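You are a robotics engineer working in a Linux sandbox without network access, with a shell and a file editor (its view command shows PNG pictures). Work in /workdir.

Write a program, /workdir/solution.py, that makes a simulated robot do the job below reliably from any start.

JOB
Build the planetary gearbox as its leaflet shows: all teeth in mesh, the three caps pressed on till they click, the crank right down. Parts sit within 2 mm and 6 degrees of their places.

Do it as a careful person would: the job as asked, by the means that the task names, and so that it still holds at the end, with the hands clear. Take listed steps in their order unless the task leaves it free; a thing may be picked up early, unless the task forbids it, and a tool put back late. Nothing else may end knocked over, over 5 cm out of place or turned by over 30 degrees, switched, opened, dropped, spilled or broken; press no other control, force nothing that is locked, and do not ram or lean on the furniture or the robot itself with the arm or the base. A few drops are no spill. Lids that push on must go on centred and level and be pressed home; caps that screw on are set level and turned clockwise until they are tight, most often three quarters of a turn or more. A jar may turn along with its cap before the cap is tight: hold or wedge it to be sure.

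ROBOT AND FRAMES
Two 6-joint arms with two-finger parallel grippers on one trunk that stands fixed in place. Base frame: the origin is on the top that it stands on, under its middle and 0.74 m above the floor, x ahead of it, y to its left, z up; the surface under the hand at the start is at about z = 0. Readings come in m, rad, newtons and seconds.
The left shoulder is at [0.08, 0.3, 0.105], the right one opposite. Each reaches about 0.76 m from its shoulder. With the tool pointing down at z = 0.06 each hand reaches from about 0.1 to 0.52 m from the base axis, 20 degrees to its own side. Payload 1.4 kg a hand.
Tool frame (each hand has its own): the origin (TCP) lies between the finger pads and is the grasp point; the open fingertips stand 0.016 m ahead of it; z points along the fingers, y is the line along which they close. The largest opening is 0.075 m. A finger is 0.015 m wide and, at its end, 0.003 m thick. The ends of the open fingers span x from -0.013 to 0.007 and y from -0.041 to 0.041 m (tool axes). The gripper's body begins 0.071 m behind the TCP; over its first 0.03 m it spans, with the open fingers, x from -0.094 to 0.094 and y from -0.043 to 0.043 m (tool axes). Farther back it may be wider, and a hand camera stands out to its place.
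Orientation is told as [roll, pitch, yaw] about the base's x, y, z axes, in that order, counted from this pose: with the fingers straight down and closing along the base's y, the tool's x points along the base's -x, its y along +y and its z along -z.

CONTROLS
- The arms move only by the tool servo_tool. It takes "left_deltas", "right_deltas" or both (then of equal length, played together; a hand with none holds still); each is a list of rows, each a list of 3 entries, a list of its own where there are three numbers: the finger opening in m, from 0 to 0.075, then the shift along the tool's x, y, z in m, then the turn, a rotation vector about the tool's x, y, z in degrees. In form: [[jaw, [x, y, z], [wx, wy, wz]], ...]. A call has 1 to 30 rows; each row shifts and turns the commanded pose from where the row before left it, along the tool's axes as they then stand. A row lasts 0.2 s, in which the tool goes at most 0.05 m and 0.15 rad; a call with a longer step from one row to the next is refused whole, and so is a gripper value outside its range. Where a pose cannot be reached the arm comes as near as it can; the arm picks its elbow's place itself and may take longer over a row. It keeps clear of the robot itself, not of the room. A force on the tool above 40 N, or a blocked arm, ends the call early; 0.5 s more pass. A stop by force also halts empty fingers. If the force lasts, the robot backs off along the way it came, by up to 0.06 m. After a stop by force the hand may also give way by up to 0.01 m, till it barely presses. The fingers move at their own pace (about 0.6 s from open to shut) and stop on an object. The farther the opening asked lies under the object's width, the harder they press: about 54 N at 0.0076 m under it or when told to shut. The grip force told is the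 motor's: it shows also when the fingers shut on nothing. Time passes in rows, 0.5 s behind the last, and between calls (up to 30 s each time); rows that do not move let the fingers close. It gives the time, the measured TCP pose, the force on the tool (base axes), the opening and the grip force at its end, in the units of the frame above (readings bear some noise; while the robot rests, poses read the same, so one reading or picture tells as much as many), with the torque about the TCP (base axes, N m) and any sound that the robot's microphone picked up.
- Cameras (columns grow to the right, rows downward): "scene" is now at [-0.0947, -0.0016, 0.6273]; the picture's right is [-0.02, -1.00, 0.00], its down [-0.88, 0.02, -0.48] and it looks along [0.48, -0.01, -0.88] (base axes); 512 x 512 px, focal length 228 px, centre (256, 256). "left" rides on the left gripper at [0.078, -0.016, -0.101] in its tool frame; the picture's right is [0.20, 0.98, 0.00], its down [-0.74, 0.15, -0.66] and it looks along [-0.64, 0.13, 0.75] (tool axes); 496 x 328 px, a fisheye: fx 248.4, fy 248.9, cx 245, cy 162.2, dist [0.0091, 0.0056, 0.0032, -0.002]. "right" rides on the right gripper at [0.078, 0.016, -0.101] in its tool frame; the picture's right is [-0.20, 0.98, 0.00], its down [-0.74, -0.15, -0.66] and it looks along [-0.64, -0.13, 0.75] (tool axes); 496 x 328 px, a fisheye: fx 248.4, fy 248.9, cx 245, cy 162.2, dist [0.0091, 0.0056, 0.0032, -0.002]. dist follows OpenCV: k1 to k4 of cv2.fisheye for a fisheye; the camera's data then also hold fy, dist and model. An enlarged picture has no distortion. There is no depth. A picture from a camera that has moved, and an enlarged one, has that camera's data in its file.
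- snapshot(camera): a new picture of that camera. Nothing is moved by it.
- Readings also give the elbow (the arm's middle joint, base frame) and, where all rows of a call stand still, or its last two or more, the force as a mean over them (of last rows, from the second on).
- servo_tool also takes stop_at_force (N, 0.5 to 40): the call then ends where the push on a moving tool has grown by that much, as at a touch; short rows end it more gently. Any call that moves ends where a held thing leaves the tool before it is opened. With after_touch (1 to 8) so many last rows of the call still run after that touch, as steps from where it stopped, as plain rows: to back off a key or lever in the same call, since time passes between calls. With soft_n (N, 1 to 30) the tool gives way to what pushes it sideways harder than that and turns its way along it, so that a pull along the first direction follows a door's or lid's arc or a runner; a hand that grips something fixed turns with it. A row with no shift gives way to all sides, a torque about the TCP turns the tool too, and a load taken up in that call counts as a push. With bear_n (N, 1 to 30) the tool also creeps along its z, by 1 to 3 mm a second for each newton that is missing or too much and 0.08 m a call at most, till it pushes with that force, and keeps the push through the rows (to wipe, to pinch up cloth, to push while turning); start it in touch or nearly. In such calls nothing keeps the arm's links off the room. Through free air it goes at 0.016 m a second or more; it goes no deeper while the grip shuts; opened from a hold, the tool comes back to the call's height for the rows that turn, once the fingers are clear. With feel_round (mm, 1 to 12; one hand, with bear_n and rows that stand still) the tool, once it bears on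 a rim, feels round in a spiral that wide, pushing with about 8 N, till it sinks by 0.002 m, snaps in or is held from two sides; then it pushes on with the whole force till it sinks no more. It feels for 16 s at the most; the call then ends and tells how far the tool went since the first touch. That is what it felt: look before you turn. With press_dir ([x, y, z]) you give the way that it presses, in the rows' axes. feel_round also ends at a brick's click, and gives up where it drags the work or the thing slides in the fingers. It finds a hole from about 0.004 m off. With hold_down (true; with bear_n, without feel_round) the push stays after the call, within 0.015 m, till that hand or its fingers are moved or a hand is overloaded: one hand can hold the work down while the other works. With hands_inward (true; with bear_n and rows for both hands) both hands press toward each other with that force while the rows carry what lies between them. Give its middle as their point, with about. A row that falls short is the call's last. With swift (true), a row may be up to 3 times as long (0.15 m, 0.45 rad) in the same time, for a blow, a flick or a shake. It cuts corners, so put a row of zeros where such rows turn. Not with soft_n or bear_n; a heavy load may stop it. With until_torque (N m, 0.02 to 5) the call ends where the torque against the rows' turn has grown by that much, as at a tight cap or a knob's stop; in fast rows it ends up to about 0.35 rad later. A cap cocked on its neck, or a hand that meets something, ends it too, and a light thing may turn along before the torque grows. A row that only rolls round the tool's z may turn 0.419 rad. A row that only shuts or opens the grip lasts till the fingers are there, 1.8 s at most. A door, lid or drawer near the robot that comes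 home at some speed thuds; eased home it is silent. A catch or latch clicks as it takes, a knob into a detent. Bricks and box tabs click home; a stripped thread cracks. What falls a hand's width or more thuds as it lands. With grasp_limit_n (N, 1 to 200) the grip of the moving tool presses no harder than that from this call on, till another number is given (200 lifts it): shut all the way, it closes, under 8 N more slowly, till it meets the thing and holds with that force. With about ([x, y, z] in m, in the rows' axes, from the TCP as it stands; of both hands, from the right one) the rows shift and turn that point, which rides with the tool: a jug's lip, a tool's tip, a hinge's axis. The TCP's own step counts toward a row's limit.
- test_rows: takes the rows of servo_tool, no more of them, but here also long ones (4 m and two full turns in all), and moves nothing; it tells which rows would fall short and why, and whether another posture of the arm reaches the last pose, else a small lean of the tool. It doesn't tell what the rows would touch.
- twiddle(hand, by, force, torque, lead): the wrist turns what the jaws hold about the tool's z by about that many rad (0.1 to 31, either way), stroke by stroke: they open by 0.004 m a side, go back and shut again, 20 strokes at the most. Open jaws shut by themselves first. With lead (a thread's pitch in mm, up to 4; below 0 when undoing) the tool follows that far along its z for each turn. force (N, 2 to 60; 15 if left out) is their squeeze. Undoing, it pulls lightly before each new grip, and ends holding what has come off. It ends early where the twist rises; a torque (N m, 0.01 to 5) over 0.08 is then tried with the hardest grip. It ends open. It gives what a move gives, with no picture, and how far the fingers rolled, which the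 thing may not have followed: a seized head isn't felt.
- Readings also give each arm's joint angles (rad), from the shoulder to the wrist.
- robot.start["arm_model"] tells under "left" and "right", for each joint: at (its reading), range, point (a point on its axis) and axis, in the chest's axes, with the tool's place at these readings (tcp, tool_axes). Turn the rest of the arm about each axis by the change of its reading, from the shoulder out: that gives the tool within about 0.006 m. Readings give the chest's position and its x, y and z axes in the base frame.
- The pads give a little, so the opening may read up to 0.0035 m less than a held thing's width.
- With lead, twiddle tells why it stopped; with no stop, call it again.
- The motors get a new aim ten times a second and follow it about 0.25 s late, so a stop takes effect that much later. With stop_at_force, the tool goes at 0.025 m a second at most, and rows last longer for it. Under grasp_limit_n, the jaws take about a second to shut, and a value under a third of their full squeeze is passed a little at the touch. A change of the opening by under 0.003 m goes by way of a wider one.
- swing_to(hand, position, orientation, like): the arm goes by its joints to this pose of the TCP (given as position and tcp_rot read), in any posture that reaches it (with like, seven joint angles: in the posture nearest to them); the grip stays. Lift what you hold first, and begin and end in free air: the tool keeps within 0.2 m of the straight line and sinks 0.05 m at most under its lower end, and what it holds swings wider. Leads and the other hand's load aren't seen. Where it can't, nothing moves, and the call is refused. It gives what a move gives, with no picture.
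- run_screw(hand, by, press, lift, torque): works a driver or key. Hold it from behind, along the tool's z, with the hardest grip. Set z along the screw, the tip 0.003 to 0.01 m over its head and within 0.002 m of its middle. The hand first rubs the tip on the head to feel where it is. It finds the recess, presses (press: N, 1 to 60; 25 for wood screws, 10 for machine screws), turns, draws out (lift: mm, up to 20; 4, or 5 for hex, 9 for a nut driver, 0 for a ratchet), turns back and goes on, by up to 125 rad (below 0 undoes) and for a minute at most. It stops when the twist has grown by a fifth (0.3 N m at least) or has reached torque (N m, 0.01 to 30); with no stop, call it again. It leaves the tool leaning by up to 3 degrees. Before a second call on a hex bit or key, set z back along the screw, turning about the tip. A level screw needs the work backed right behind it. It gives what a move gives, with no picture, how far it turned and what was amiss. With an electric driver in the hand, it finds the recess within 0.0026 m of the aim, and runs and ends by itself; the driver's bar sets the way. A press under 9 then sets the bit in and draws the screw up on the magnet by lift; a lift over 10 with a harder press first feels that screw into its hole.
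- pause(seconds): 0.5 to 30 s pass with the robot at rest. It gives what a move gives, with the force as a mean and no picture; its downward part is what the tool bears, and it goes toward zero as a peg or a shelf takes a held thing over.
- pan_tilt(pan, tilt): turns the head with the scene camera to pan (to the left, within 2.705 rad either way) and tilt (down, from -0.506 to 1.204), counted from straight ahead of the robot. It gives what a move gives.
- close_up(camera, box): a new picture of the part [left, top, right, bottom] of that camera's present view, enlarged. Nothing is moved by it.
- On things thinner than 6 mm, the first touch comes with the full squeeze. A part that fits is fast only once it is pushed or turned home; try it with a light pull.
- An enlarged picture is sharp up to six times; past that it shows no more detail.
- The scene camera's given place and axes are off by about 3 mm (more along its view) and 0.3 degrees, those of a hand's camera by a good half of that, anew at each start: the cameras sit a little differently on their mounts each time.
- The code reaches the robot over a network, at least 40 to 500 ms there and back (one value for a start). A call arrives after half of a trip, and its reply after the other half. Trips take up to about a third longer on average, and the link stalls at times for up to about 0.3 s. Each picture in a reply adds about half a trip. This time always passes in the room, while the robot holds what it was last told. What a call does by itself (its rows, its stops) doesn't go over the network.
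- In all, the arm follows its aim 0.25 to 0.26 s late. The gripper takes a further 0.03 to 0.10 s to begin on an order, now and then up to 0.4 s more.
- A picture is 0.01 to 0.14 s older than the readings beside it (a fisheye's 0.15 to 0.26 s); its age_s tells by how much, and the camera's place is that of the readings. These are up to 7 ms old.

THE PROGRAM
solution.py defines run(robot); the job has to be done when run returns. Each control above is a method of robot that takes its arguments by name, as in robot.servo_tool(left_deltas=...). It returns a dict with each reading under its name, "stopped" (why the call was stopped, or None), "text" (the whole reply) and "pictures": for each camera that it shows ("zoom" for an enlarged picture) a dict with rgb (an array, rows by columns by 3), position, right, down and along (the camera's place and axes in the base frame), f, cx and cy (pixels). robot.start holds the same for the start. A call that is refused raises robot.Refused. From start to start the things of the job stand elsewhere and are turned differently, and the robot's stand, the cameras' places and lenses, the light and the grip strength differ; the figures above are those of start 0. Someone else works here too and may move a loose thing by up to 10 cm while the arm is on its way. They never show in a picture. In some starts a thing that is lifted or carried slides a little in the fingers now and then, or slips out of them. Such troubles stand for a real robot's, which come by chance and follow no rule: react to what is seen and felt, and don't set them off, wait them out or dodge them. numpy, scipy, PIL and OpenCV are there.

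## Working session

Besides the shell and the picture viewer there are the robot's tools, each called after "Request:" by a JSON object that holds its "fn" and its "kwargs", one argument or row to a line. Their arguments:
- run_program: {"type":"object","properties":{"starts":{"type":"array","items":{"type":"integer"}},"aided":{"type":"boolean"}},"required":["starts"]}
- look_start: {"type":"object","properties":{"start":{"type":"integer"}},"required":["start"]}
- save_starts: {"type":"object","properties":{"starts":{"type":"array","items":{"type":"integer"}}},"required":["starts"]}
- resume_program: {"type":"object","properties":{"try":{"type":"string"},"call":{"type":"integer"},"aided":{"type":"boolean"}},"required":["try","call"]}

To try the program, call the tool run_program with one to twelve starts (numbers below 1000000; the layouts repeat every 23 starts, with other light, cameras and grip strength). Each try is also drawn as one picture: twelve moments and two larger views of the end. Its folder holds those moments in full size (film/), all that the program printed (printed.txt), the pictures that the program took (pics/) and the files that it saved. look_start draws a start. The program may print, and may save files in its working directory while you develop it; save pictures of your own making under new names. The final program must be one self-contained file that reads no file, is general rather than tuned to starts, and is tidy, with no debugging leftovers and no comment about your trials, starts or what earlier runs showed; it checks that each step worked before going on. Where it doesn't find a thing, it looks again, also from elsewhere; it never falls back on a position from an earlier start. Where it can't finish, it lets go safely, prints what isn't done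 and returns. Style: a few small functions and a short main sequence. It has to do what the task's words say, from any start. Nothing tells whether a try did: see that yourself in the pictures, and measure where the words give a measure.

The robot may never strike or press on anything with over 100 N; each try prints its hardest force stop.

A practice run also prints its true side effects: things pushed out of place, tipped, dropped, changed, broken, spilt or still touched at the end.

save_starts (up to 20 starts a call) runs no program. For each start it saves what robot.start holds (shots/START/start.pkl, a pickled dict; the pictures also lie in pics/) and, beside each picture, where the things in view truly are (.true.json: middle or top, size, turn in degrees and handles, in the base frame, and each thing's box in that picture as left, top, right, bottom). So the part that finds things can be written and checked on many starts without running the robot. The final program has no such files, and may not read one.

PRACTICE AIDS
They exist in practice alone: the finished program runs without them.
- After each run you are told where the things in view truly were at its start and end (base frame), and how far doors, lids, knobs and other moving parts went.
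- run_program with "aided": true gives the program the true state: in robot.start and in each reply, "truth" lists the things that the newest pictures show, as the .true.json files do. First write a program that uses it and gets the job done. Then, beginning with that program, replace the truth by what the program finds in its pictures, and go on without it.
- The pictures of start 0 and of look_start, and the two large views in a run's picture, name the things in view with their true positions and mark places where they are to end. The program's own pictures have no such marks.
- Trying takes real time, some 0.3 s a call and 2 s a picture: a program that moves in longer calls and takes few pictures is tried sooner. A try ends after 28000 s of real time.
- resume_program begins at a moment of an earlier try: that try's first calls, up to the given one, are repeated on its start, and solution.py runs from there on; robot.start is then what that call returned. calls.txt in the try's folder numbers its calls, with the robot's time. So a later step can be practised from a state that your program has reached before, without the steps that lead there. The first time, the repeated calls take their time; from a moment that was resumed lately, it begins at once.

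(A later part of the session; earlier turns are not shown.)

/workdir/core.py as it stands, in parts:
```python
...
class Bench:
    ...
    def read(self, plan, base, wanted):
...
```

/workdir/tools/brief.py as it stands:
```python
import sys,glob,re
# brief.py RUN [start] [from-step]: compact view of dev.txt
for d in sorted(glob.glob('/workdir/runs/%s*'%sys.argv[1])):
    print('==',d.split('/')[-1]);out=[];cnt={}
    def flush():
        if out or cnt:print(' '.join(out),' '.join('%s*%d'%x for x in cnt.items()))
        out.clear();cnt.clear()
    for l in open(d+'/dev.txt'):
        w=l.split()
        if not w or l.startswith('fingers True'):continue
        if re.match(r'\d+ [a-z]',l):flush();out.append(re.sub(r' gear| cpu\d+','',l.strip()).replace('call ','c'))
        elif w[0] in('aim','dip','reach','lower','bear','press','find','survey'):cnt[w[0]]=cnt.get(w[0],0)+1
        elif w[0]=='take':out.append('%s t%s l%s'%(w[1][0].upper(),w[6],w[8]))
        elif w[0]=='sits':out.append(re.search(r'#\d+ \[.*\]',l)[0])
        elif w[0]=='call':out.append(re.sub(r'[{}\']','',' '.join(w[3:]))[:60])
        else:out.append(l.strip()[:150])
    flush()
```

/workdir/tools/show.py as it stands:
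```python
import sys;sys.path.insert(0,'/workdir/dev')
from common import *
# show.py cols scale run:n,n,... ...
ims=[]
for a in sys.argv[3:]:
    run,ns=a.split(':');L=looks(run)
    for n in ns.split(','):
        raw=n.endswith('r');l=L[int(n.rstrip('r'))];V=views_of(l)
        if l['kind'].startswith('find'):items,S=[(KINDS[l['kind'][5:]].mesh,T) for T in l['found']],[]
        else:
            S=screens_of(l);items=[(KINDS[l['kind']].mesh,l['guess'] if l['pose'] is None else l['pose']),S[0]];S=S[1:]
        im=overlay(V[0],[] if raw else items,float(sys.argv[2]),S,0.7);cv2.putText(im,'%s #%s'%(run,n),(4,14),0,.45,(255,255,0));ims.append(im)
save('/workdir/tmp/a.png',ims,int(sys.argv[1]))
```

Request:
{"fn": "run_program", "kwargs": {
  "starts": [0,1,2,3,4,5,7,8,9,10,11,29],
  "aided": true
}}

```text
start 0: the program ran to its end; ended at 845 s after 675 calls; force stops 0; side effects: none; picture: runs/021_start0/film.png
truly, at the start (base frame, m): gearbox base middle [0.24, -0.063, 0.023], turned -105.0 degrees; red-sealed bearing middle [0.294, -0.247, 0.022], turned -79.0 degrees; ring gear middle [0.422, 0.123, 0.007], turned -81.0 degrees; planet gear middle [0.205, 0.071, 0.007], turned -161.0 degrees; planet gear middle [0.224, 0.162, 0.007], turned -74.0 degrees; planet gear middle [0.097, 0.141, 0.007], turned 34.0 degrees; sun gear middle [0.237, -0.236, 0.025], turned -102.0 degrees; three-armed carrier middle [0.43, -0.252, 0.022], turned -71.0 degrees; crank middle [0.431, -0.133, 0.017], turned 154.0 degrees; post cap middle [0.357, -0.024, 0.007], turned -100.0 degrees; post cap middle [0.472, 0.022, 0.007], turned 52.0 degrees; post cap middle [0.41, -0.001, 0.007], turned -124.0 degrees; thumb nut middle [0.33, 0.325, 0.015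], turned -90.0 degrees; gearbox parts board middle [0.377, -0.265, 0.012], turned -79.0 degrees; thumb nut middle [0.33, 0.385, 0.015], turned -90.0 degrees; reject tray middle [0.22, 0.335, 0.013], turned -90.0 degrees
truly, at the end (base frame, m): gearbox base middle [0.243, -0.062, 0.023], turned -105.0 degrees; ring gear middle [0.243, -0.062, 0.024], turned -146.0 degrees; planet gear middle [0.275, -0.071, 0.024], turned -144.0 degrees; planet gear middle [0.234, -0.029, 0.024], turned -93.0 degrees; planet gear middle [0.219, -0.086, 0.024], turned 2.0 degrees; sun gear middle [0.243, -0.061, 0.037], turned 84.0 degrees; three-armed carrier middle [0.43, -0.252, 0.022], turned -71.0 degrees; crank middle [0.431, -0.133, 0.017], turned 154.0 degrees; post cap middle [0.357, -0.024, 0.007], turned -100.0 degrees; post cap middle [0.472, 0.022, 0.007], turned 52.0 degrees; post cap middle [0.41, -0.001, 0.007], turned -124.0 degrees; burnt hotend middle [0.232, 0.652, 0.024], turned -90.0 degrees; cooling fan middle [0.345, 0.585, 0.005], turned -90.0 degrees; black-sealed bearing middle [0.005, -0.553, 0.022], turned -90.0 degrees; slatted cowl middle [0.36, 0.485, 0.01], turned -90.0 degrees; hotend rest middle [0.225, 0.68, 0.012], turned -90.0 degrees
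Fitting the carrier: the carrier is gone.
Fitting the carrier: the base and a carrier are not both to be seen.
Fitting the carrier: the base and a carrier are not both to be seen.
Fitting the carrier: the base and a carrier are not both to be seen.
Fitting the carrier: the base and a carrier are not both to be seen.
Fitting the carrier: the base and a carrier are not both to be seen.
Not fitted: carrier, cap, cap, cap, crank

start 1: the program ran to its end; ended at 970 s after 856 calls; force stops 0; side effects: none; picture: runs/021_start1/film.png
truly, at the start (base frame, m): gearbox base middle [0.163, 0.026, 0.023], turned -141.0 degrees; red-sealed bearing middle [0.241, -0.19, 0.022], turned -70.0 degrees; ring gear middle [0.389, 0.295, 0.007], turned 170.0 degrees; planet gear middle [0.306, 0.146, 0.007], turned -101.0 degrees; planet gear middle [0.135, 0.204, 0.007], turned -135.0 degrees; planet gear middle [0.25, 0.326, 0.007], turned 32.0 degrees; sun gear middle [0.153, -0.187, 0.027], turned 149.0 degrees; three-armed carrier middle [0.377, -0.176, 0.022], turned -62.0 degrees; crank middle [0.313, 0.032, 0.017], turned -44.0 degrees; post cap middle [0.442, 0.165, 0.007], turned -170.0 degrees; post cap middle [0.457, -0.016, 0.007], turned 87.0 degrees; post cap middle [0.413, -0.043, 0.007], turned -125.0 degrees; gearbox parts board middle [0.326, -0.196, 0.012], turned -70.0 degrees; thumb nut middle [0.33, 0.425, 0.015], turned -90.0 degrees; thumb nut middle [0.33, 0.485, 0.015], turned -90.0 degrees; reject tray middle [0.22, 0.435, 0.013], turned -90.0 degrees
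truly, at the end (base frame, m): gearbox base middle [0.164, 0.026, 0.023], turned -141.0 degrees; ring gear middle [0.164, 0.026, 0.024], turned 59.0 degrees; planet gear middle [0.176, 0.058, 0.024], turned -127.0 degrees; planet gear middle [0.185, 0.0, 0.024], turned -152.0 degrees; planet gear middle [0.131, 0.021, 0.024], turned 17.0 degrees; sun gear middle [0.164, 0.026, 0.037], turned -166.0 degrees; three-armed carrier middle [0.168, 0.038, 0.034], turned -21.0 degrees; crank middle [0.313, 0.032, 0.017], turned -44.0 degrees; post cap middle [0.442, 0.165, 0.007], turned -170.0 degrees; post cap middle [0.176, 0.058, 0.043], turned 80.0 degrees; post cap middle [0.185, 0.0, 0.043], turned -79.0 degrees; black-sealed bearing middle [0.005, -0.517, 0.022], turned -90.0 degrees; reject tray middle [0.22, 0.435, 0.013], turned -90.0 degrees; black-sealed bearing middle [0.005, -0.453, 0.022], turned -90.0 degrees; thumb nut middle [0.33, 0.425, 0.015], turned -90.0 degrees; thumb nut middle [0.33, 0.485, 0.015], turned -90.0 degrees
Fitting the cap: the left arm stopped: out of reach.
Fitting the cap: the left arm stopped: out of reach.
Fitting the cap: the left arm stopped: out of reach.
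Fitting the cap: the left arm stopped: out of reach.
Fitting the cap: the left arm stopped: out of reach.
Fitting the cap: the left arm stopped: out of reach.
Not fitted: cap, crank

start 2: the program ran to its end; ended at 851 s after 842 calls; force stops 0; side effects: none; picture: runs/021_start2/film.png
truly, at the start (base frame, m): gearbox base middle [0.26, -0.273, 0.023], turned -59.0 degrees; red-sealed bearing middle [0.227, -0.426, 0.022], turned -90.0 degrees; ring gear middle [0.384, -0.021, 0.007], turned -67.0 degrees; planet gear middle [0.185, -0.133, 0.007], turned -76.0 degrees; planet gear middle [0.238, -0.028, 0.007], turned -71.0 degrees; planet gear middle [0.127, -0.003, 0.007], turned 4.0 degrees; sun gear middle [0.282, -0.568, 0.027], turned 57.0 degrees; three-armed carrier middle [0.36, -0.458, 0.022], turned -82.0 degrees; crank middle [0.397, -0.303, 0.017], turned 95.0 degrees; post cap middle [0.443, -0.197, 0.007], turned 124.0 degrees; post cap middle [0.405, -0.211, 0.007], turned 63.0 degrees; post cap middle [0.357, -0.141, 0.007], turned 148.0 degrees; slatted cowl middle [0.36, 0.285, 0.01], turned -90.0 degrees; cooling fan middle [0.345, 0.385, 0.005], turned -90.0 degrees; printhead leaflet middle [0.559, 0.31, 0.133], turned -90.0 degrees; thumb nut middle [0.33, 0.185, 0.015], turned -90.0 degrees
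truly, at the end (base frame, m): gearbox base middle [0.265, -0.272, 0.023], turned -57.0 degrees; ring gear middle [0.264, -0.273, 0.024], turned -77.0 degrees; planet gear middle [0.293, -0.254, 0.024], turned -84.0 degrees; planet gear middle [0.234, -0.257, 0.024], turned -59.0 degrees; planet gear middle [0.266, -0.306, 0.024], turned -83.0 degrees; sun gear middle [0.264, -0.273, 0.037], turned 87.0 degrees; three-armed carrier middle [0.275, -0.265, 0.034], turned -57.0 degrees; crank middle [0.242, -0.284, 0.066], turned -153.0 degrees; post cap middle [0.266, -0.306, 0.043], turned 51.0 degrees; post cap middle [0.293, -0.254, 0.043], turned 52.0 degrees; post cap middle [0.235, -0.257, 0.043], turned -179.0 degrees; new hotend middle [0.232, 0.508, 0.024], turned -90.0 degrees; hotend rest middle [0.225, 0.48, 0.012], turned -90.0 degrees; burnt hotend middle [0.232, 0.452, 0.024], turned -90.0 degrees; hotend clamp middle [0.34, 0.47, 0.007], turned -90.0 degrees; cooling fan middle [0.345, 0.385, 0.005], turned -90.0 degrees
Fitting the planet gear: the planet gear is not where it was.
Not fitted: crank

start 3: the program ran to its end; ended at 973 s after 768 calls; force stops 0; side effects: none; picture: runs/021_start3/film.png
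truly, at the start (base frame, m): gearbox base middle [0.29, -0.26, 0.023], turned -90.0 degrees; ring gear middle [0.396, -0.059, 0.007], turned -80.0 degrees; planet gear middle [0.176, -0.144, 0.007], turned -31.0 degrees; planet gear middle [0.273, -0.074, 0.007], turned -45.0 degrees; planet gear middle [0.125, -0.068, 0.007], turned -149.0 degrees; sun gear middle [0.184, -0.553, 0.014], turned -35.0 degrees; three-armed carrier middle [0.292, -0.428, 0.022], turned -87.0 degrees; crank middle [0.436, -0.368, 0.017], turned -74.0 degrees; post cap middle [0.466, -0.288, 0.007], turned 3.0 degrees; post cap middle [0.427, -0.202, 0.007], turned -18.0 degrees; post cap middle [0.421, -0.289, 0.007], turned -94.0 degrees; slatted cowl middle [0.36, 0.285, 0.01], turned -90.0 degrees; cooling fan middle [0.345, 0.385, 0.005], turned -90.0 degrees; printhead leaflet middle [0.559, 0.31, 0.133], turned -90.0 degrees; thumb nut middle [0.33, 0.185, 0.015], turned -90.0 degrees; thumb nut middle [0.33, 0.125, 0.015], turned -90.0 degrees
truly, at the end (base frame, m): gearbox base middle [0.296, -0.271, 0.023], turned -90.0 degrees; ring gear middle [0.296, -0.272, 0.024], turned -68.0 degrees; planet gear middle [0.33, -0.272, 0.024], turned -48.0 degrees; planet gear middle [0.279, -0.242, 0.024], turned -46.0 degrees; planet gear middle [0.28, -0.301, 0.024], turned 120.0 degrees; sun gear middle [0.296, -0.272, 0.037], turned 179.0 degrees; three-armed carrier middle [0.31, -0.271, 0.034], turned -90.0 degrees; crank middle [0.319, -0.272, 0.067], turned -1.0 degrees; post cap middle [0.28, -0.301, 0.043], turned 67.0 degrees; post cap middle [0.279, -0.242, 0.043], turned -63.0 degrees; new hotend middle [0.232, 0.508, 0.024], turned -90.0 degrees; hotend rest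 middle [0.225, 0.48, 0.012], turned -90.0 degrees; burnt hotend middle [0.232, 0.452, 0.024], turned -90.0 degrees; hotend clamp middle [0.34, 0.47, 0.007], turned -90.0 degrees; cooling fan middle [0.345, 0.385, 0.005], turned -90.0 degrees; black-sealed bearing middle [0.005, -0.753, 0.022], turned -90.0 degrees
The gearbox is built.

start 4: the program ran to its end; ended at 1057 s after 851 calls; force stops 0; side effects: none; picture: runs/021_start4/film.png
truly, at the start (base frame, m): gearbox base middle [0.264, -0.268, 0.023], turned -87.0 degrees; red-sealed bearing middle [0.235, -0.455, 0.022], turned -82.0 degrees; ring gear middle [0.34, -0.034, 0.007], turned 91.0 degrees; planet gear middle [0.129, -0.208, 0.007], turned 77.0 degrees; planet gear middle [0.234, -0.092, 0.007], turned 108.0 degrees; planet gear middle [0.177, 0.014, 0.007], turned -173.0 degrees; sun gear middle [0.297, -0.606, 0.014], turned 10.0 degrees; three-armed carrier middle [0.371, -0.469, 0.022], turned -74.0 degrees; crank middle [0.431, -0.364, 0.017], turned -10.0 degrees; post cap middle [0.439, -0.297, 0.007], turned -28.0 degrees; post cap middle [0.449, -0.193, 0.007], turned -112.0 degrees; post cap middle [0.424, -0.129, 0.007], turned 159.0 degrees; slatted cowl middle [0.36, 0.285, 0.01], turned -90.0 degrees; cooling fan middle [0.345, 0.385, 0.005], turned -90.0 degrees; printhead leaflet middle [0.559, 0.31, 0.133], turned -90.0 degrees; thumb nut middle [0.33, 0.185, 0.015], turned -90.0 degrees
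truly, at the end (base frame, m): gearbox base middle [0.269, -0.266, 0.023], turned -86.0 degrees; ring gear middle [0.269, -0.266, 0.024], turned 81.0 degrees; planet gear middle [0.303, -0.264, 0.024], turned 100.0 degrees; planet gear middle [0.25, -0.238, 0.024], turned 77.0 degrees; planet gear middle [0.254, -0.297, 0.024], turned 170.0 degrees; sun gear middle [0.269, -0.267, 0.037], turned 124.0 degrees; three-armed carrier middle [0.282, -0.265, 0.034], turned -86.0 degrees; crank middle [0.292, -0.265, 0.067], turned 4.0 degrees; post cap middle [0.25, -0.239, 0.043], turned -168.0 degrees; post cap middle [0.254, -0.297, 0.043], turned 150.0 degrees; new hotend middle [0.232, 0.508, 0.024], turned -90.0 degrees; hotend rest middle [0.225, 0.48, 0.012], turned -90.0 degrees; burnt hotend middle [0.232, 0.452, 0.024], turned -90.0 degrees; hotend clamp middle [0.34, 0.47, 0.007], turned -90.0 degrees; cooling fan middle [0.345, 0.385, 0.005], turned -90.0 degrees; black-sealed bearing middle [0.005, -0.753, 0.022], turned -90.0 degrees
The gearbox is built.

start 5: the program ran to its end; ended at 962 s after 909 calls; force stops 0; side effects: none; picture: runs/021_start5/film.png
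truly, at the start (base frame, m): gearbox base middle [0.189, 0.026, 0.023], turned -51.0 degrees; red-sealed bearing middle [0.241, -0.147, 0.022], turned -91.0 degrees; ring gear middle [0.373, 0.242, 0.007], turned -75.0 degrees; planet gear middle [0.18, 0.174, 0.007], turned -80.0 degrees; planet gear middle [0.255, 0.192, 0.007], turned -80.0 degrees; planet gear middle [0.201, 0.284, 0.007], turned 105.0 degrees; sun gear middle [0.133, -0.161, 0.027], turned -15.0 degrees; three-armed carrier middle [0.373, -0.181, 0.022], turned -83.0 degrees; crank middle [0.345, 0.069, 0.017], turned -119.0 degrees; post cap middle [0.358, 0.139, 0.007], turned -144.0 degrees; post cap middle [0.41, 0.086, 0.007], turned 108.0 degrees; post cap middle [0.382, -0.061, 0.007], turned -110.0 degrees; thumb nut middle [0.33, 0.425, 0.015], turned -90.0 degrees; gearbox parts board middle [0.318, -0.182, 0.012], turned -91.0 degrees; thumb nut middle [0.33, 0.485, 0.015], turned -90.0 degrees; reject tray middle [0.22, 0.435, 0.013], turned -90.0 degrees
truly, at the end (base frame, m): gearbox base middle [0.188, 0.022, 0.023], turned -49.0 degrees; ring gear middle [0.188, 0.022, 0.024], turned 164.0 degrees; planet gear middle [0.214, 0.044, 0.024], turned -45.0 degrees; planet gear middle [0.156, 0.032, 0.024], turned -95.0 degrees; planet gear middle [0.195, -0.011, 0.024], turned 120.0 degrees; sun gear middle [0.188, 0.022, 0.037], turned -28.0 degrees; three-armed carrier middle [0.198, 0.031, 0.034], turned -49.0 degrees; crank middle [0.189, -0.001, 0.067], turned -88.0 degrees; post cap middle [0.213, 0.044, 0.043], turned 170.0 degrees; post cap middle [0.195, -0.011, 0.043], turned 107.0 degrees; post cap middle [0.156, 0.033, 0.043], turned -121.0 degrees; thumb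 nut middle [0.33, 0.485, 0.015], turned -90.0 degrees; slatted cowl middle [0.36, 0.585, 0.01], turned -90.0 degrees; reject tray middle [0.22, 0.435, 0.013], turned -90.0 degrees; thumb nut middle [0.33, 0.425, 0.015], turned -90.0 degrees; black-sealed bearing middle [0.005, -0.517, 0.022], turned -90.0 degrees
Fitting the ring gear: the left arm stopped: stopped in row 6 (left hand): the held thing left the tool; the commanded pose is now the measured one.
Fitting the ring gear: the ring gear is not in the hand.
Fitting the cap: the left arm stopped: stopped in row 7 (left hand): the held thing left the tool; the commanded pose is now the measured one.
Fitting the cap: the cap is not in the hand.
The gearbox is built.

start 7: the program ran to its end; ended at 870 s after 908 calls; force stops 0; side effects: none; picture: runs/021_start7/film.png
truly, at the start (base frame, m): gearbox base middle [0.266, -0.242, 0.023], turned -89.0 degrees; red-sealed bearing middle [0.191, -0.428, 0.022], turned -84.0 degrees; ring gear middle [0.385, -0.048, 0.007], turned 18.0 degrees; planet gear middle [0.152, -0.084, 0.007], turned -161.0 degrees; planet gear middle [0.127, -0.163, 0.007], turned -149.0 degrees; planet gear middle [0.257, -0.047, 0.007], turned -51.0 degrees; sun gear middle [0.257, -0.57, 0.027], turned 35.0 degrees; three-armed carrier middle [0.326, -0.448, 0.022], turned -76.0 degrees; crank middle [0.424, -0.315, 0.017], turned -43.0 degrees; post cap middle [0.445, -0.157, 0.007], turned -106.0 degrees; post cap middle [0.387, -0.236, 0.007], turned 132.0 degrees; post cap middle [0.439, -0.225, 0.007], turned 146.0 degrees; slatted cowl middle [0.36, 0.285, 0.01], turned -90.0 degrees; cooling fan middle [0.345, 0.385, 0.005], turned -90.0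 degrees; printhead leaflet middle [0.559, 0.31, 0.133], turned -90.0 degrees; thumb nut middle [0.33, 0.185, 0.015], turned -90.0 degrees
truly, at the end (base frame, m): gearbox base middle [0.268, -0.239, 0.023], turned -92.0 degrees; ring gear middle [0.267, -0.239, 0.024], turned 4.0 degrees; planet gear middle [0.252, -0.209, 0.024], turned -176.0 degrees; planet gear middle [0.25, -0.268, 0.024], turned -55.0 degrees; three-armed carrier middle [0.281, -0.239, 0.034], turned -92.0 degrees; crank middle [0.288, -0.225, 0.067], turned 35.0 degrees; new hotend middle [0.232, 0.508, 0.024], turned -90.0 degrees; hotend rest middle [0.225, 0.48, 0.012], turned -90.0 degrees; burnt hotend middle [0.232, 0.452, 0.024], turned -90.0 degrees; hotend clamp middle [0.34, 0.47, 0.007], turned -90.0 degrees; cooling fan middle [0.345, 0.385, 0.005], turned -90.0 degrees; black-sealed bearing middle [0.005, -0.753, 0.022], turned -90.0 degrees; slatted cowl middle [0.36, 0.285, 0.01], turned -90.0 degrees; black-sealed bearing middle [0.06, -0.753, 0.022], turned -90.0 degrees; black-sealed bearing middle [0.005, -0.817, 0.022], turned -90.0 degrees; black-sealed bearing middle [0.06, -0.817, 0.022], turned -90.0 degrees
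Fitting the bearing: the right arm stopped: stopped in row 10 (right hand): the held thing left the tool; the commanded pose is now the measured one.
Fitting the bearing: the bearing is not in the hand.
Fitting the crank: the right arm stopped: out of reach.
Fitting the crank: the base and a crank are not both to be seen.
Fitting the crank: the base and a crank are not both to be seen.
Fitting the crank: the base and a crank are not both to be seen.
Not fitted: crank

start 8: the program ran to its end; ended at 703 s after 719 calls; force stops 0; side effects: none; picture: runs/021_start8/film.png
truly, at the start (base frame, m): gearbox base middle [0.293, -0.231, 0.023], turned 0.0 degrees; red-sealed bearing middle [0.155, -0.449, 0.022], turned -94.0 degrees; ring gear middle [0.398, -0.06, 0.007], turned 28.0 degrees; planet gear middle [0.147, -0.167, 0.007], turned 97.0 degrees; planet gear middle [0.232, -0.098, 0.007], turned 106.0 degrees; planet gear middle [0.147, -0.036, 0.007], turned 63.0 degrees; sun gear middle [0.346, -0.356, 0.027], turned 153.0 degrees; three-armed carrier middle [0.286, -0.489, 0.022], turned -86.0 degrees; crank middle [0.445, -0.37, 0.017], turned -174.0 degrees; post cap middle [0.476, -0.314, 0.007], turned -28.0 degrees; post cap middle [0.451, -0.228, 0.007], turned -69.0 degrees; post cap middle [0.413, -0.295, 0.007], turned 41.0 degrees; slatted cowl middle [0.36, 0.285, 0.01], turned -90.0 degrees; cooling fan middle [0.345, 0.385, 0.005], turned -90.0 degrees; printhead leaflet middle [0.559, 0.31, 0.133], turned -90.0 degrees; thumb nut middle [0.33, 0.185, 0.015], turned -90.0 degrees
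truly, at the end (base frame, m): gearbox base middle [0.297, -0.228, 0.023], turned 0.0 degrees; ring gear middle [0.297, -0.228, 0.024], turned 75.0 degrees; planet gear middle [0.268, -0.245, 0.024], turned 72.0 degrees; planet gear middle [0.297, -0.194, 0.024], turned 122.0 degrees; planet gear middle [0.326, -0.245, 0.024], turned 0.0 degrees; sun gear middle [0.297, -0.228, 0.037], turned 142.0 degrees; three-armed carrier middle [0.308, -0.235, 0.034], turned -120.0 degrees; crank middle [0.275, -0.236, 0.067], turned -158.0 degrees; post cap middle [0.326, -0.245, 0.043], turned 31.0 degrees; post cap middle [0.268, -0.245, 0.043], turned 139.0 degrees; post cap middle [0.297, -0.194, 0.043], turned 161.0 degrees; new hotend middle [0.232, 0.508, 0.024], turned -90.0 degrees; hotend rest middle [0.225, 0.48, 0.012], turned -90.0 degrees; burnt hotend middle [0.232, 0.452, 0.024], turned -90.0 degrees; hotend clamp middle [0.34, 0.47, 0.007], turned -90.0 degrees; cooling fan middle [0.345, 0.385, 0.005], turned -90.0 degrees
The gearbox is built.

start 9: the program ran to its end; ended at 883 s after 1654 calls; force stops 0; side effects: none; picture: runs/021_start9/film.png
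truly, at the start (base frame, m): gearbox base middle [0.146, -0.124, 0.023], turned -78.0 degrees; red-sealed bearing middle [0.166, -0.265, 0.022], turned -97.0 degrees; ring gear middle [0.33, 0.091, 0.007], turned -106.0 degrees; planet gear middle [0.19, 0.052, 0.007], turned -108.0 degrees; planet gear middle [0.21, 0.131, 0.007], turned -161.0 degrees; planet gear middle [0.022, 0.099, 0.007], turned 67.0 degrees; sun gear middle [0.24, -0.425, 0.027], turned -116.0 degrees; three-armed carrier middle [0.294, -0.312, 0.022], turned -89.0 degrees; crank middle [0.319, -0.176, 0.017], turned 177.0 degrees; post cap middle [0.262, -0.133, 0.007], turned -103.0 degrees; post cap middle [0.208, -0.013, 0.007], turned -103.0 degrees; post cap middle [0.375, -0.028, 0.007], turned -112.0 degrees; thumb nut middle [0.28, 0.275, 0.015], turned -90.0 degrees; thumb nut middle [0.28, 0.335, 0.015], turned -90.0 degrees; gearbox parts board middle [0.24, -0.308, 0.012], turned -97.0 degrees; slatted cowl middle [0.31, 0.435, 0.01], turned -90.0 degrees
truly, at the end (base frame, m): gearbox base middle [0.147, -0.123, 0.023], turned -77.0 degrees; red-sealed bearing middle [0.146, -0.123, 0.013], turned -74.0 degrees; ring gear middle [0.148, -0.122, 0.024], turned -117.0 degrees; planet gear middle [0.179, -0.115, 0.024], turned -61.0 degrees; planet gear middle [0.124, -0.098, 0.024], turned 126.0 degrees; planet gear middle [0.022, 0.099, 0.007], turned 67.0 degrees; sun gear middle [0.24, -0.425, 0.027], turned -116.0 degrees; three-armed carrier middle [0.294, -0.313, 0.022], turned -89.0 degrees; crank middle [0.319, -0.176, 0.017], turned 177.0 degrees; post cap middle [0.262, -0.133, 0.007], turned -103.0 degrees; post cap middle [0.208, -0.013, 0.007], turned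 -103.0 degrees; post cap middle [0.375, -0.028, 0.007], turned -112.0 degrees; hotend clamp middle [0.29, 0.62, 0.007], turned -90.0 degrees; cooling fan middle [0.295, 0.535, 0.005], turned -90.0 degrees; black-sealed bearing middle [-0.045, -0.603, 0.022], turned -90.0 degrees; slatted cowl middle [0.31, 0.435, 0.01], turned -90.0 degrees
Fitting the planet gear: no way to take the planet gear.
Fitting the planet gear: no way to take the planet gear.
Fitting the planet gear: no way to take the planet gear.
Fitting the planet gear: no way to take the planet gear.
Fitting the planet gear: no way to take the planet gear.
Fitting the planet gear: the base and a planet gear are not both to be seen.
Not fitted: planet gear, sun gear, carrier, cap, cap, cap, crank

start 10: the program ran to its end; ended at 1141 s after 778 calls; force stops 0; side effects: none; picture: runs/021_start10/film.png
truly, at the start (base frame, m): gearbox base middle [0.232, 0.044, 0.023], turned -34.0 degrees; red-sealed bearing middle [0.224, -0.18, 0.022], turned -86.0 degrees; ring gear middle [0.357, 0.237, 0.007], turned -85.0 degrees; planet gear middle [0.166, 0.195, 0.007], turned 168.0 degrees; planet gear middle [0.23, 0.287, 0.007], turned -85.0 degrees; planet gear middle [0.365, 0.34, 0.007], turned 89.0 degrees; sun gear middle [0.256, -0.356, 0.014], turned 30.0 degrees; three-armed carrier middle [0.359, -0.204, 0.022], turned -78.0 degrees; crank middle [0.411, -0.055, 0.017], turned 38.0 degrees; post cap middle [0.464, 0.027, 0.007], turned 124.0 degrees; post cap middle [0.367, 0.023, 0.007], turned 151.0 degrees; post cap middle [0.39, 0.104, 0.007], turned -112.0 degrees; gearbox parts board middle [0.304, -0.209, 0.012], turned -86.0 degrees; thumb nut middle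 [0.33, 0.425, 0.015], turned -90.0 degrees; thumb nut middle [0.33, 0.485, 0.015], turned -90.0 degrees; reject tray middle [0.22, 0.435, 0.013], turned -90.0 degrees
truly, at the end (base frame, m): gearbox base middle [0.233, 0.045, 0.023], turned -34.0 degrees; ring gear middle [0.233, 0.045, 0.024], turned 175.0 degrees; planet gear middle [0.252, 0.073, 0.024], turned 102.0 degrees; planet gear middle [0.2, 0.047, 0.024], turned -91.0 degrees; planet gear middle [0.248, 0.015, 0.024], turned 148.0 degrees; sun gear middle [0.234, 0.045, 0.037], turned -30.0 degrees; three-armed carrier middle [0.386, -0.001, 0.014], turned 9.0 degrees; crank middle [0.413, -0.055, 0.017], turned 38.0 degrees; post cap middle [0.464, 0.027, 0.007], turned 124.0 degrees; post cap middle [0.367, 0.023, 0.007], turned 151.0 degrees; post cap middle [0.39, 0.104, 0.007], turned -112.0 degrees; slatted cowl middle [0.36, 0.585, 0.01], turned -90.0 degrees; thumb nut middle [0.33, 0.485, 0.015], turned -90.0 degrees; cooling fan middle [0.345, 0.685, 0.005], turned -90.0 degrees; black-sealed bearing middle [0.005, -0.517, 0.022], turned -90.0 degrees; reject tray middle [0.22, 0.435, 0.013], turned -90.0 degrees
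Fitting the ring gear: the base is not where it was.
Fitting the carrier: the base is not where it was.
Fitting the carrier: the base and a carrier are not both to be seen.
Fitting the carrier: the base and a carrier are not both to be seen.
Fitting the carrier: the base and a carrier are not both to be seen.
Fitting the carrier: the base and a carrier are not both to be seen.
Fitting the carrier: the base and a carrier are not both to be seen.
Not fitted: carrier, cap, cap, cap, crank

start 11: the program ran to its end; ended at 922 s after 828 calls; force stops 0; side effects: none; picture: runs/021_start11/film.png
truly, at the start (base frame, m): gearbox base middle [0.264, -0.193, 0.023], turned -99.0 degrees; red-sealed bearing middle [0.227, -0.326, 0.022], turned -90.0 degrees; ring gear middle [0.409, 0.042, 0.007], turned -166.0 degrees; planet gear middle [0.105, -0.155, 0.007], turned -75.0 degrees; planet gear middle [0.174, -0.029, 0.007], turned 127.0 degrees; planet gear middle [0.271, 0.077, 0.007], turned 17.0 degrees; sun gear middle [0.348, -0.455, 0.027], turned 61.0 degrees; three-armed carrier middle [0.36, -0.358, 0.022], turned -82.0 degrees; crank middle [0.408, -0.233, 0.017], turned -48.0 degrees; post cap middle [0.374, -0.141, 0.007], turned 72.0 degrees; post cap middle [0.479, -0.101, 0.007], turned 77.0 degrees; post cap middle [0.434, -0.165, 0.007], turned 28.0 degrees; thumb nut middle [0.33, 0.285, 0.015], turned -90.0 degrees; thumb nut middle [0.33, 0.225, 0.015], turned -90.0 degrees; slatted cowl middle [0.36, 0.385, 0.01], turned -90.0 degrees; gearbox parts board middle [0.305, -0.36, 0.012], turned -90.0 degrees
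truly, at the end (base frame, m): gearbox base middle [0.266, -0.201, 0.023], turned -100.0 degrees; ring gear middle [0.266, -0.202, 0.024], turned -117.0 degrees; planet gear middle [0.299, -0.207, 0.024], turned -43.0 degrees; planet gear middle [0.254, -0.17, 0.024], turned 147.0 degrees; planet gear middle [0.244, -0.228, 0.024], turned 5.0 degrees; sun gear middle [0.266, -0.201, 0.037], turned 62.0 degrees; three-armed carrier middle [0.279, -0.204, 0.034], turned -100.0 degrees; crank middle [0.408, -0.233, 0.017], turned -48.0 degrees; post cap middle [0.479, -0.101, 0.007], turned 77.0 degrees; burnt hotend middle [0.232, 0.552, 0.024], turned -90.0 degrees; hotend rest middle [0.225, 0.58, 0.012], turned -90.0 degrees; hotend clamp middle [0.34, 0.57, 0.007], turned -90.0 degrees; cooling fan middle [0.345, 0.485, 0.005], turned -90.0 degrees; black-sealed bearing middle [0.005, -0.653, 0.022], turned -90.0 degrees; slatted cowl middle [0.36, 0.385, 0.01], turned -90.0 degrees; black-sealed bearing middle [0.005, -0.717, 0.022], turned -90.0 degrees
Fitting the cap: the cap is not where it was.
Fitting the cap: no way to take the cap.
Fitting the cap: no way to take the cap.
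Fitting the cap: the base and a cap are not both to be seen.
Fitting the cap: no way to take the cap.
Fitting the cap: no way to take the cap.
Not fitted: cap, crank

start 29: the program ran to its end; ended at 744 s after 706 calls; force stops 0; side effects: none; picture: runs/021_start29/film.png
truly, at the start (base frame, m): gearbox base middle [0.303, -0.224, 0.023], turned -84.0 degrees; red-sealed bearing middle [0.231, -0.427, 0.022], turned -85.0 degrees; ring gear middle [0.384, -0.032, 0.007], turned -84.0 degrees; planet gear middle [0.169, -0.211, 0.007], turned 107.0 degrees; planet gear middle [0.213, -0.056, 0.007], turned -18.0 degrees; planet gear middle [0.101, -0.091, 0.007], turned 9.0 degrees; sun gear middle [0.155, -0.485, 0.027], turned -27.0 degrees; three-armed carrier middle [0.366, -0.447, 0.022], turned -77.0 degrees; crank middle [0.471, -0.374, 0.017], turned -84.0 degrees; post cap middle [0.456, -0.125, 0.007], turned 172.0 degrees; post cap middle [0.423, -0.208, 0.007], turned 68.0 degrees; post cap middle [0.415, -0.157, 0.007], turned -86.0 degrees; slatted cowl middle [0.36, 0.285, 0.01], turned -90.0 degrees; cooling fan middle [0.345, 0.385, 0.005], turned -90.0 degrees; thumb nut middle [0.33, 0.185, 0.015], turned -90.0 degrees; printhead leaflet middle [0.559, 0.31, 0.133], turned -90.0 degrees
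truly, at the end (base frame, m): gearbox base middle [0.308, -0.224, 0.023], turned -83.0 degrees; red-sealed bearing middle [0.308, -0.224, 0.013], turned -31.0 degrees; ring gear middle [0.308, -0.225, 0.024], turned -37.0 degrees; planet gear middle [0.342, -0.22, 0.024], turned 27.0 degrees; planet gear middle [0.288, -0.197, 0.024], turned -19.0 degrees; planet gear middle [0.295, -0.255, 0.024], turned 27.0 degrees; sun gear middle [0.308, -0.224, 0.037], turned -49.0 degrees; three-armed carrier middle [0.321, -0.222, 0.034], turned -83.0 degrees; crank middle [0.331, -0.22, 0.067], turned 11.0 degrees; post cap middle [0.295, -0.255, 0.043], turned 74.0 degrees; post cap middle [0.288, -0.197, 0.043], turned -90.0 degrees; new hotend middle [0.232, 0.508, 0.024], turned -90.0 degrees; hotend rest middle [0.225, 0.48, 0.012], turned -90.0 degrees; burnt hotend middle [0.232, 0.452, 0.024], turned -90.0 degrees; hotend clamp middle [0.34, 0.47, 0.007], turned -90.0 degrees; cooling fan middle [0.345, 0.385, 0.005], turned -90.0 degrees
The gearbox is built.
```

```bash
cd /workdir; python3 tools/brief.py 021 | cut -c1-230 | grep -E "==|TROUBLE|END|Error|stopped"
```

```text
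== 021_start0
6 carrier c513 t568 TROUBLE the carrier is gone #142 call 521 spot<go_to find*2
6 carrier c521 t592 TROUBLE the base and a carrier are not both to be seen #142 call 551 survey 
6 carrier c551 t638 TROUBLE the base and a carrier are not both to be seen #142 call 582 survey 
6 carrier c582 t688 TROUBLE the base and a carrier are not both to be seen #142 call 613 survey 
6 carrier c613 t740 TROUBLE the base and a carrier are not both to be seen #142 call 644 survey 
6 carrier c644 t791 TROUBLE the base and a carrier are not both to be seen #142 call 675 survey END call 675 cpu57 
== 021_start1
9 cap c763 t904 TROUBLE the left arm stopped: out of reach #190 call 850 play<follow<sweep<travel<approach<go_to find*1
9 cap c850 t963 TROUBLE the left arm stopped: out of reach #190 call 851 play<follow<sweep<travel<park<survey 
9 cap c851 t964 TROUBLE the left arm stopped: out of reach #190 call 852 play<follow<sweep<travel<park<survey 
9 cap c852 t965 TROUBLE the left arm stopped: out of reach #190 call 853 play<follow<sweep<travel<park<survey 
9 cap c853 t966 TROUBLE the left arm stopped: out of reach #190 call 854 play<follow<sweep<travel<park<survey 
9 cap c854 t968 TROUBLE the left arm stopped: out of reach #190 call 855 play<follow<sweep<travel<park<survey END call 856 cpu62 
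== 021_start10
1 ring c70 t106 L t0 l0 TROUBLE the base is not where it was #28 call 103 track<track<see_base<see_both<bring<deliver find*4 reach*2
6 carrier c558 t768 R t0 l10 TROUBLE the base is not where it was #163 call 580 track<track<see_base<see_both<bring<deliver find*1 reach*2
6 carrier c580 t815 TROUBLE the base and a carrier are not both to be seen #163 call 616 survey 
6 carrier c616 t866 TROUBLE the base and a carrier are not both to be seen #163 call 654 survey 
6 carrier c654 t924 TROUBLE the base and a carrier are not both to be seen #163 call 691 survey 
6 carrier c691 t980 TROUBLE the base and a carrier are not both to be seen #163 call 728 survey 
6 carrier c728 t1037 TROUBLE the base and a carrier are not both to be seen #163 call 765 survey END call 778 cpu122 
== 021_start11
9 cap c631 t670 R t1 l20 TROUBLE the cap is not where it was #208 call 653 track<track<take<take find*1 reach*2
9 cap c653 t698 TROUBLE no way to take the cap #208 call 693 detour_move<best_move<go_to survey*1
9 cap c693 t742 TROUBLE no way to take the cap #208 call 733 detour_move<best_move<go_to survey*1
9 cap c733 t791 TROUBLE the base and a cap are not both to be seen #208 call 773 survey 
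9 cap c773 t841 TROUBLE no way to take the cap #208 call 799 detour_move<best_move<go_to survey*1
9 cap c799 t870 TROUBLE no way to take the cap #208 call 825 detour_move<best_move<go_to END call 828 cpu101 survey*1
== 021_start2
4 planet c259 t257 R t1 l0 TROUBLE the planet gear is not where it was #93 call 279 track<track<take<take find*1
10 crank c813 t811 R t8 l0 #280 [1.0 0.1 1.7 | 0.8 8.4 -0.1] END call 842 cpu78 find*1 reach*2 lower*1 bear*1
== 021_start29
10 crank c624 t632 R t1 l10 #237 [-0.1 -0.4 1.0 | -0.6 3.9 -0.3] END call 706 cpu50 find*1 reach*2 aim*5 dip*1 lower*3 bear*3
== 021_start3
10 crank c712 t894 R t0 l0 #245 [-0.4 -0.3 0.8 | 0.4 3.6 -0.5] END call 768 cpu57 find*1 reach*2 aim*3 dip*1 lower*1 bear*1
== 021_start4
10 crank c783 t965 R t0 l0 #241 [-0.6 0.2 0.5 | -0.1 3.7 0.2] END call 851 cpu77 find*1 reach*2 aim*5 dip*1 lower*1 bear*1
== 021_start5
1 ring c74 t90 L t0 l0 stopped: stopped in row 6 (left hand): the held thing left t TROUBLE the left arm stopped: stopped in row 6 (left hand): the held thing left the tool; the commanded pose is now the measured one #26 call 98 p
1 ring c98 t127 TROUBLE the ring gear is not in the hand #26 call 111 check<lift<deliver survey*1
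7 cap c515 t560 L t1 l10 stopped: stopped in row 7 (left hand): the held thing left t TROUBLE the left arm stopped: stopped in row 7 (left hand): the held thing left the tool; the commanded pose is now the measured one #160 call 5
7 cap c541 t604 TROUBLE the cap is not in the hand #160 call 556 check<lift<deliver survey*1
10 crank c856 t898 L t1 l0 #248 [0.1 0.1 1.0 | 1.4 3.8 0.1] END call 909 cpu114 find*1 reach*2 aim*3 dip*1 lower*1 bear*1
== 021_start7
0 bearing c2 t0 R t1 l0 stopped: stopped in row 10 (right hand): the held thing left TROUBLE the right arm stopped: stopped in row 10 (right hand): the held thing left the tool; the commanded pose is now the measured one #5 call 4
0 bearing c41 t50 TROUBLE the bearing is not in the hand #5 call 53 check<lift<deliver survey*1
10 crank c779 t712 R t8 l30 TROUBLE the right arm stopped: out of reach #247 call 806 play<follow<move<let_go<seat find*1 reach*2 lower*2 bear*1
10 crank c806 t745 TROUBLE the base and a crank are not both to be seen #247 call 840 survey 
10 crank c840 t784 TROUBLE the base and a crank are not both to be seen #247 call 874 survey 
10 crank c874 t826 TROUBLE the base and a crank are not both to be seen #247 call 908 survey END call 908 cpu98 
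== 021_start8
10 crank c667 t642 R t1 l10 #235 [-0.1 -0.1 1.1 | 1.9 3.3 0.1] END call 719 cpu44 find*1 reach*3 aim*2 dip*1 lower*1 bear*1
== 021_start9
4 planet c381 t403 TROUBLE no way to take the planet gear #102 call 649 detour_move<best_move<go_to find*1
4 planet c649 t426 TROUBLE no way to take the planet gear #103 call 893 detour_move<best_move<go_to survey*1 find*1
4 planet c893 t522 TROUBLE no way to take the planet gear #104 call 1139 detour_move<best_move<go_to survey*1 find*1
4 planet c1139 t618 TROUBLE no way to take the planet gear #105 call 1375 detour_move<best_move<go_to survey*1 find*1
4 planet c1375 t706 TROUBLE no way to take the planet gear #106 call 1613 detour_move<best_move<go_to survey*1 find*1
4 planet c1613 t792 TROUBLE the base and a planet gear are not both to be seen #106 call 1654 survey END call 1654 cpu107 
```

```bash
cd /workdir && cat > tools/table.py <<'E'
import sys,glob,re
# one line per run: per attempt  step:reach/aim/dip/lower + outcome
for d in sorted(glob.glob('/workdir/runs/%s*'%sys.argv[1]),key=lambda d:int(d.split('start')[1])):
    o=[]
    for blk in re.split(r'\n(?=\d+ [a-z])',open(d+'/dev.txt').read())[1:]:
        c=[len(re.findall(r'^   %s '%k,blk,re.M)) for k in('reach','aim','dip','lower')]
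        t=re.search(r'TROUBLE (.*) #(\d+)',blk)
        o.append('%s:%s'%(blk.split()[0],'/'.join(map(str,c)) if any(c) else '')+('!%s#%s'%('-'.join(re.sub(r'\b(the|is|a|to|in|gear|are|be|it)\b|; the comm.*|the \w+ arm stopped:|stopped in row.*hand\):','',t[1]).split())[:24],t[2]) if t else ''))
    print(d.split('start')[1],' '.join(o), 'CRASH' if 'Error' in open(d+'/dev.txt').read() else '')
E
python3 tools/table.py 021; cat > tools/sits.py <<'E'
import sys,glob,re,numpy as np
np.set_printoptions(precision=1,suppress=True,floatmode='fixed')
D={}
for a in sys.argv[1:]:
  for d in glob.glob('/workdir/runs/%s*'%a):
    for blk in re.split(r'\n(?=\d+ [a-z])',open(d+'/dev.txt').read())[1:]:
        for m in re.findall(r'sits #\d+ \[(.*)\].* s (\S+) (\S+)',blk):D.setdefault(blk.split()[1],[]).append(list(map(float,m[0].replace('|','').split()+[m[1],m[2]])))
for k,v in D.items():
    v=np.array(v);p=lambda x:np.percentile(x,[0,50,90,100])
    print('%-8s'%k,len(v),'xy',p(np.hypot(v[:,0],v[:,1])),'z',p(v[:,2]),'tilt',p(np.hypot(v[:,3],v[:,4])),'s',p(v[:,6]*10)[:2],'sb',p(v[:,7]*10)[:2])
E
python3 tools/sits.py 021; grep -h -A40 "^10 crank" runs/021_start2/dev.txt | head -24 | sed 's/ off .*//' | cut -c1-110
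```

```text
0 1:3/5/1/1 2:4/9/5/0 3:2/4/3/1 4:2/4/2/1 5:2/5/1/1 6:!carrier-gone#142 6:!base-and-carrier-not-bot#142 6:!base-and-carrier-not-bot#142 6:!base-and-carrier-not-bot#142 6:!base-and-carrier-not-bot#142 6:!base-and-carrier-not-bot#142 
1 1:4/4/1/1 2:2/4/2/1 3:3/5/2/1 4:2/5/3/1 5:3/3/1/1 6:2/4/2/1 7:2/5/1/1 8:5/2/1/1 9:!left-arm-stopped:-out-of#190 9:!left-arm-stopped:-out-of#190 9:!left-arm-stopped:-out-of#190 9:!left-arm-stopped:-out-of#190 9:!left-arm-stopped:-out-of#190 9:!left-arm-stopped:-out-of#190 
2 1:3/3/1/1 2:2/5/2/1 3:2/7/2/1 4:!planet-not-where-was#93 4:2/5/2/1 5:3/3/1/1 6:2/6/2/1 7:2/3/1/1 8:3/3/1/1 9:5/5/1/1 10:2/3/1/1 10:3/0/0/1 10:2/0/0/0 10:2/0/0/1 10:2/0/0/0 10:2/0/0/1 
3 1:4/3/1/1 2:3/5/2/1 3:2/6/2/1 4:3/5/2/1 5:3/0/0/0 5:3/5/1/1 6:4/4/2/1 7:2/4/1/1 8:5/5/1/1 9:4/4/1/1 10:2/3/1/1 
4 1:2/3/1/1 2:2/6/2/1 3:2/6/2/1 4:2/5/2/1 5:4/0/0/0 5:5/0/0/0 5:3/3/1/1 6:2/5/2/1 7:3/3/1/1 8:3/4/1/1 9:3/3/1/1 10:2/5/1/1 
5 1:5/0/0/0!left-arm-stopped:-held-t#26 1:!ring-not-hand#26 1:2/3/1/1 2:3/6/2/1 3:3/6/2/1 4:2/5/3/0 5:2/3/1/1 6:2/5/2/1 7:3/0/0/0!left-arm-stopped:-held-t#160 7:!cap-not-hand#160 7:6/4/1/1 8:4/4/1/1 9:4/5/1/1 10:2/3/1/1 
7 0:!bearing-not-hand#5 0:2/3/2/0 1:3/3/1/1 2:2/6/2/1 3:2/5/2/1 4:3/5/2/1 5:3/4/1/1 6:2/5/2/1 7:2/3/1/1 8:3/3/1/1 9:4/3/1/1 10:2/3/1/1 10:2/0/0/1 10:2/0/0/2!right-arm-stopped:-out-o#247 10:!base-and-crank-not-both-#247 10:!base-and-crank-not-both-#247 10:!base-and-crank-not-both-#247 
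8 1:2/3/1/1 2:2/6/2/1 3:2/5/2/1 4:2/6/2/1 5:2/4/1/1 6:2/6/2/1 7:3/2/1/1 8:5/3/1/1 9:3/3/1/1 10:3/2/1/1 
9 1:2/5/2/0 2:3/4/2/1 3:3/8/5/0 4:!no-way-take-planet#102 4:!no-way-take-planet#103 4:!no-way-take-planet#104 4:!no-way-take-planet#105 4:!no-way-take-planet#106 4:!base-and-planet-not-both#106 
10 1:2/0/0/0!base-not-where-was#28 1:0/3/1/1 2:2/13/6/1 3:2/5/2/1 4:2/5/3/0 5:3/0/0/0 5:2/3/1/1 6:2/0/0/0!base-not-where-was#163 6:!base-and-carrier-not-bot#163 6:!base-and-carrier-not-bot#163 6:!base-and-carrier-not-bot#163 6:!base-and-carrier-not-bot#163 6:!base-and-carrier-not-bot#163 
11 1:2/4/1/1 2:2/7/4/1 3:3/5/2/1 4:3/6/2/1 5:2/3/1/1 6:3/5/2/1 7:2/3/1/1 8:5/5/1/1 9:2/0/0/0!cap-not-where-was#208 9:!no-way-take-cap#208 9:!no-way-take-cap#208 9:!base-and-cap-not-both-se#208 9:!no-way-take-cap#208 9:!no-way-take-cap#208 
29 1:3/3/1/1 2:2/5/2/1 3:3/6/2/1 4:2/6/2/1 5:2/4/1/1 6:4/5/2/1 7:4/2/1/1 8:2/4/1/1 9:3/4/1/1 10:2/5/1/3 
ring     12 xy [0.3 0.7 0.8 0.9] z [-0.7 -0.3 -0.1  0.0] tilt [0.0 0.1 0.2 0.2] s [6.5 7.2] sb [6.3 6.9]
planet   35 xy [0.1 0.2 0.4 0.6] z [-0.5 -0.1  0.2  0.2] tilt [0.0 0.1 0.2 0.2] s [5.2 6.8] sb [5.6 6.9]
sun      11 xy [0.4 0.8 0.9 1.0] z [0.0 0.3 0.6 0.6] tilt [0.1 0.2 0.3 0.4] s [5.9 7.1] sb [6.5 8.0]
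carrier  9 xy [0.1 0.3 0.4 0.4] z [-0.2 -0.1  0.1  0.2] tilt [0.2 0.4 0.5 0.5] s [8.0 8.2] sb [7.6 7.8]
cap      25 xy [0.0 0.3 1.1 1.4] z [-0.1  0.3  0.9  1.5] tilt [0.0 0.2 0.8 1.3] s [6.7 7.8] sb [5.8 7.3]
crank    13 xy [0.1 0.6 1.2 1.3] z [0.5 1.1 1.6 1.7] tilt [3.6 7.8 9.1 9.9] s [5.8 6.8] sb [8.0 8.5]
bearing  1 xy [0.0 0.0 0.0 0.0] z [-0.8 -0.8 -0.8 -0.8] tilt [0.4 0.4 0.4 0.4] s [7.5 7.5] sb [7.5 7.5]
10 crank call 664 t649 cpu48
   find #221 crank ['400.8 -324.7 -0.5 t0 s0.87']
  take right 400.8 -324.7 -0.5 tilt 0 lean 0
   reach #222 [-1.3 -0.1 -36.8 | 0.2 -0.0 0.2] F 0.0 -0.6 1.5 g37.9 s 0.76 0.73
   reach #223 [-0.2 0.0 0.3 | 0.2 -0.2 -0.0] F -0.3 0.0 0.2 g37.9 s 0.76 0.73
   aim #228 [0.7 -1.0 9.4 | -0.2 -0.3 0.2] F 0.5 -0.5 0.4 g24.0 s 0.70 0.91
   aim #230 [0.5 0.0 4.3 | 0.2 -0.1 0.0] F -0.6 -0.3 0.1 g24.0 s 0.69 0.90
   aim #232 [-0.7 0.3 4.1 | 0.2 0.1 -0.0] F -0.8 -0.5 0.3 g24.0 s 0.69 0.90
   dip #234 [0.9 -0.3 -4.1 | -0.6 -2.3 0.0] F -1.4 -0.2 -0.1 g24.0 s 0.70 0.85
   lower #236 [0.5 -0.3 0.4 | -0.2 -0.1 0.1] F 1.1 0.6 2.6 g24.0 s 0.68 0.89
   bear #236 [0.0 0.0 0.0 | 0.0 0.0 0.0] F 0.7 0.6 9.6 g24.0 s 0.68 0.89
   sits #238 [1.2 0.0 1.5 | -0.3 8.1 0.4] F -0.1 0.4 -1.0 g75.0 s 0.67 0.88
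10 crank call 714 t703 cpu51
   find #239 crank ['265.9 -272.2 53.2 t8 s0.71']
  take right 265.9 -272.2 53.2 tilt 8 lean 0
   reach #240 [-4.0 -0.9 -29.0 | -0.3 0.2 0.3] F -0.5 -0.4 1.1 g37.9 s 0.70 0.88
   reach #241 [-0.2 -1.6 -0.6 | 0.1 -0.5 0.1] F 0.8 -0.5 -0.5 g37.9 s 0.67 0.88
   reach #242 [-0.2 -0.1 0.6 | -0.0 0.3 -0.1] F -1.0 -0.6 -1.0 g37.9 s 0.67 0.88
   lower #246 [-0.5 0.4 0.5 | -0.5 0.3 -0.2] F -0.9 0.3 0.6 g24.0 s 0.68 0.89
   bear #246 [0.0 0.0 0.0 | 0.0 0.0 0.0] F 0.7 0.7 8.4 g24.0 s 0.68 0.89
   sits #248 [1.1 0.1 1.6 | 0.3 8.1 -0.0] F -0.1 0.0 -1.0 g75.0 s 0.65 0.88
10 crank call 743 t732 cpu56
   find #249 crank ['263.0 -272.3 53.9 t7 s0.74']
  take right 263.0 -272.3 53.9 tilt 7 lean 20
```

```bash
cd /workdir && python3 tools/show.py 4 0.75 021_start0:141,142 021_start10:28,163 021_start11:207,208 021_start2:93,280
```

```text
(no output)
```

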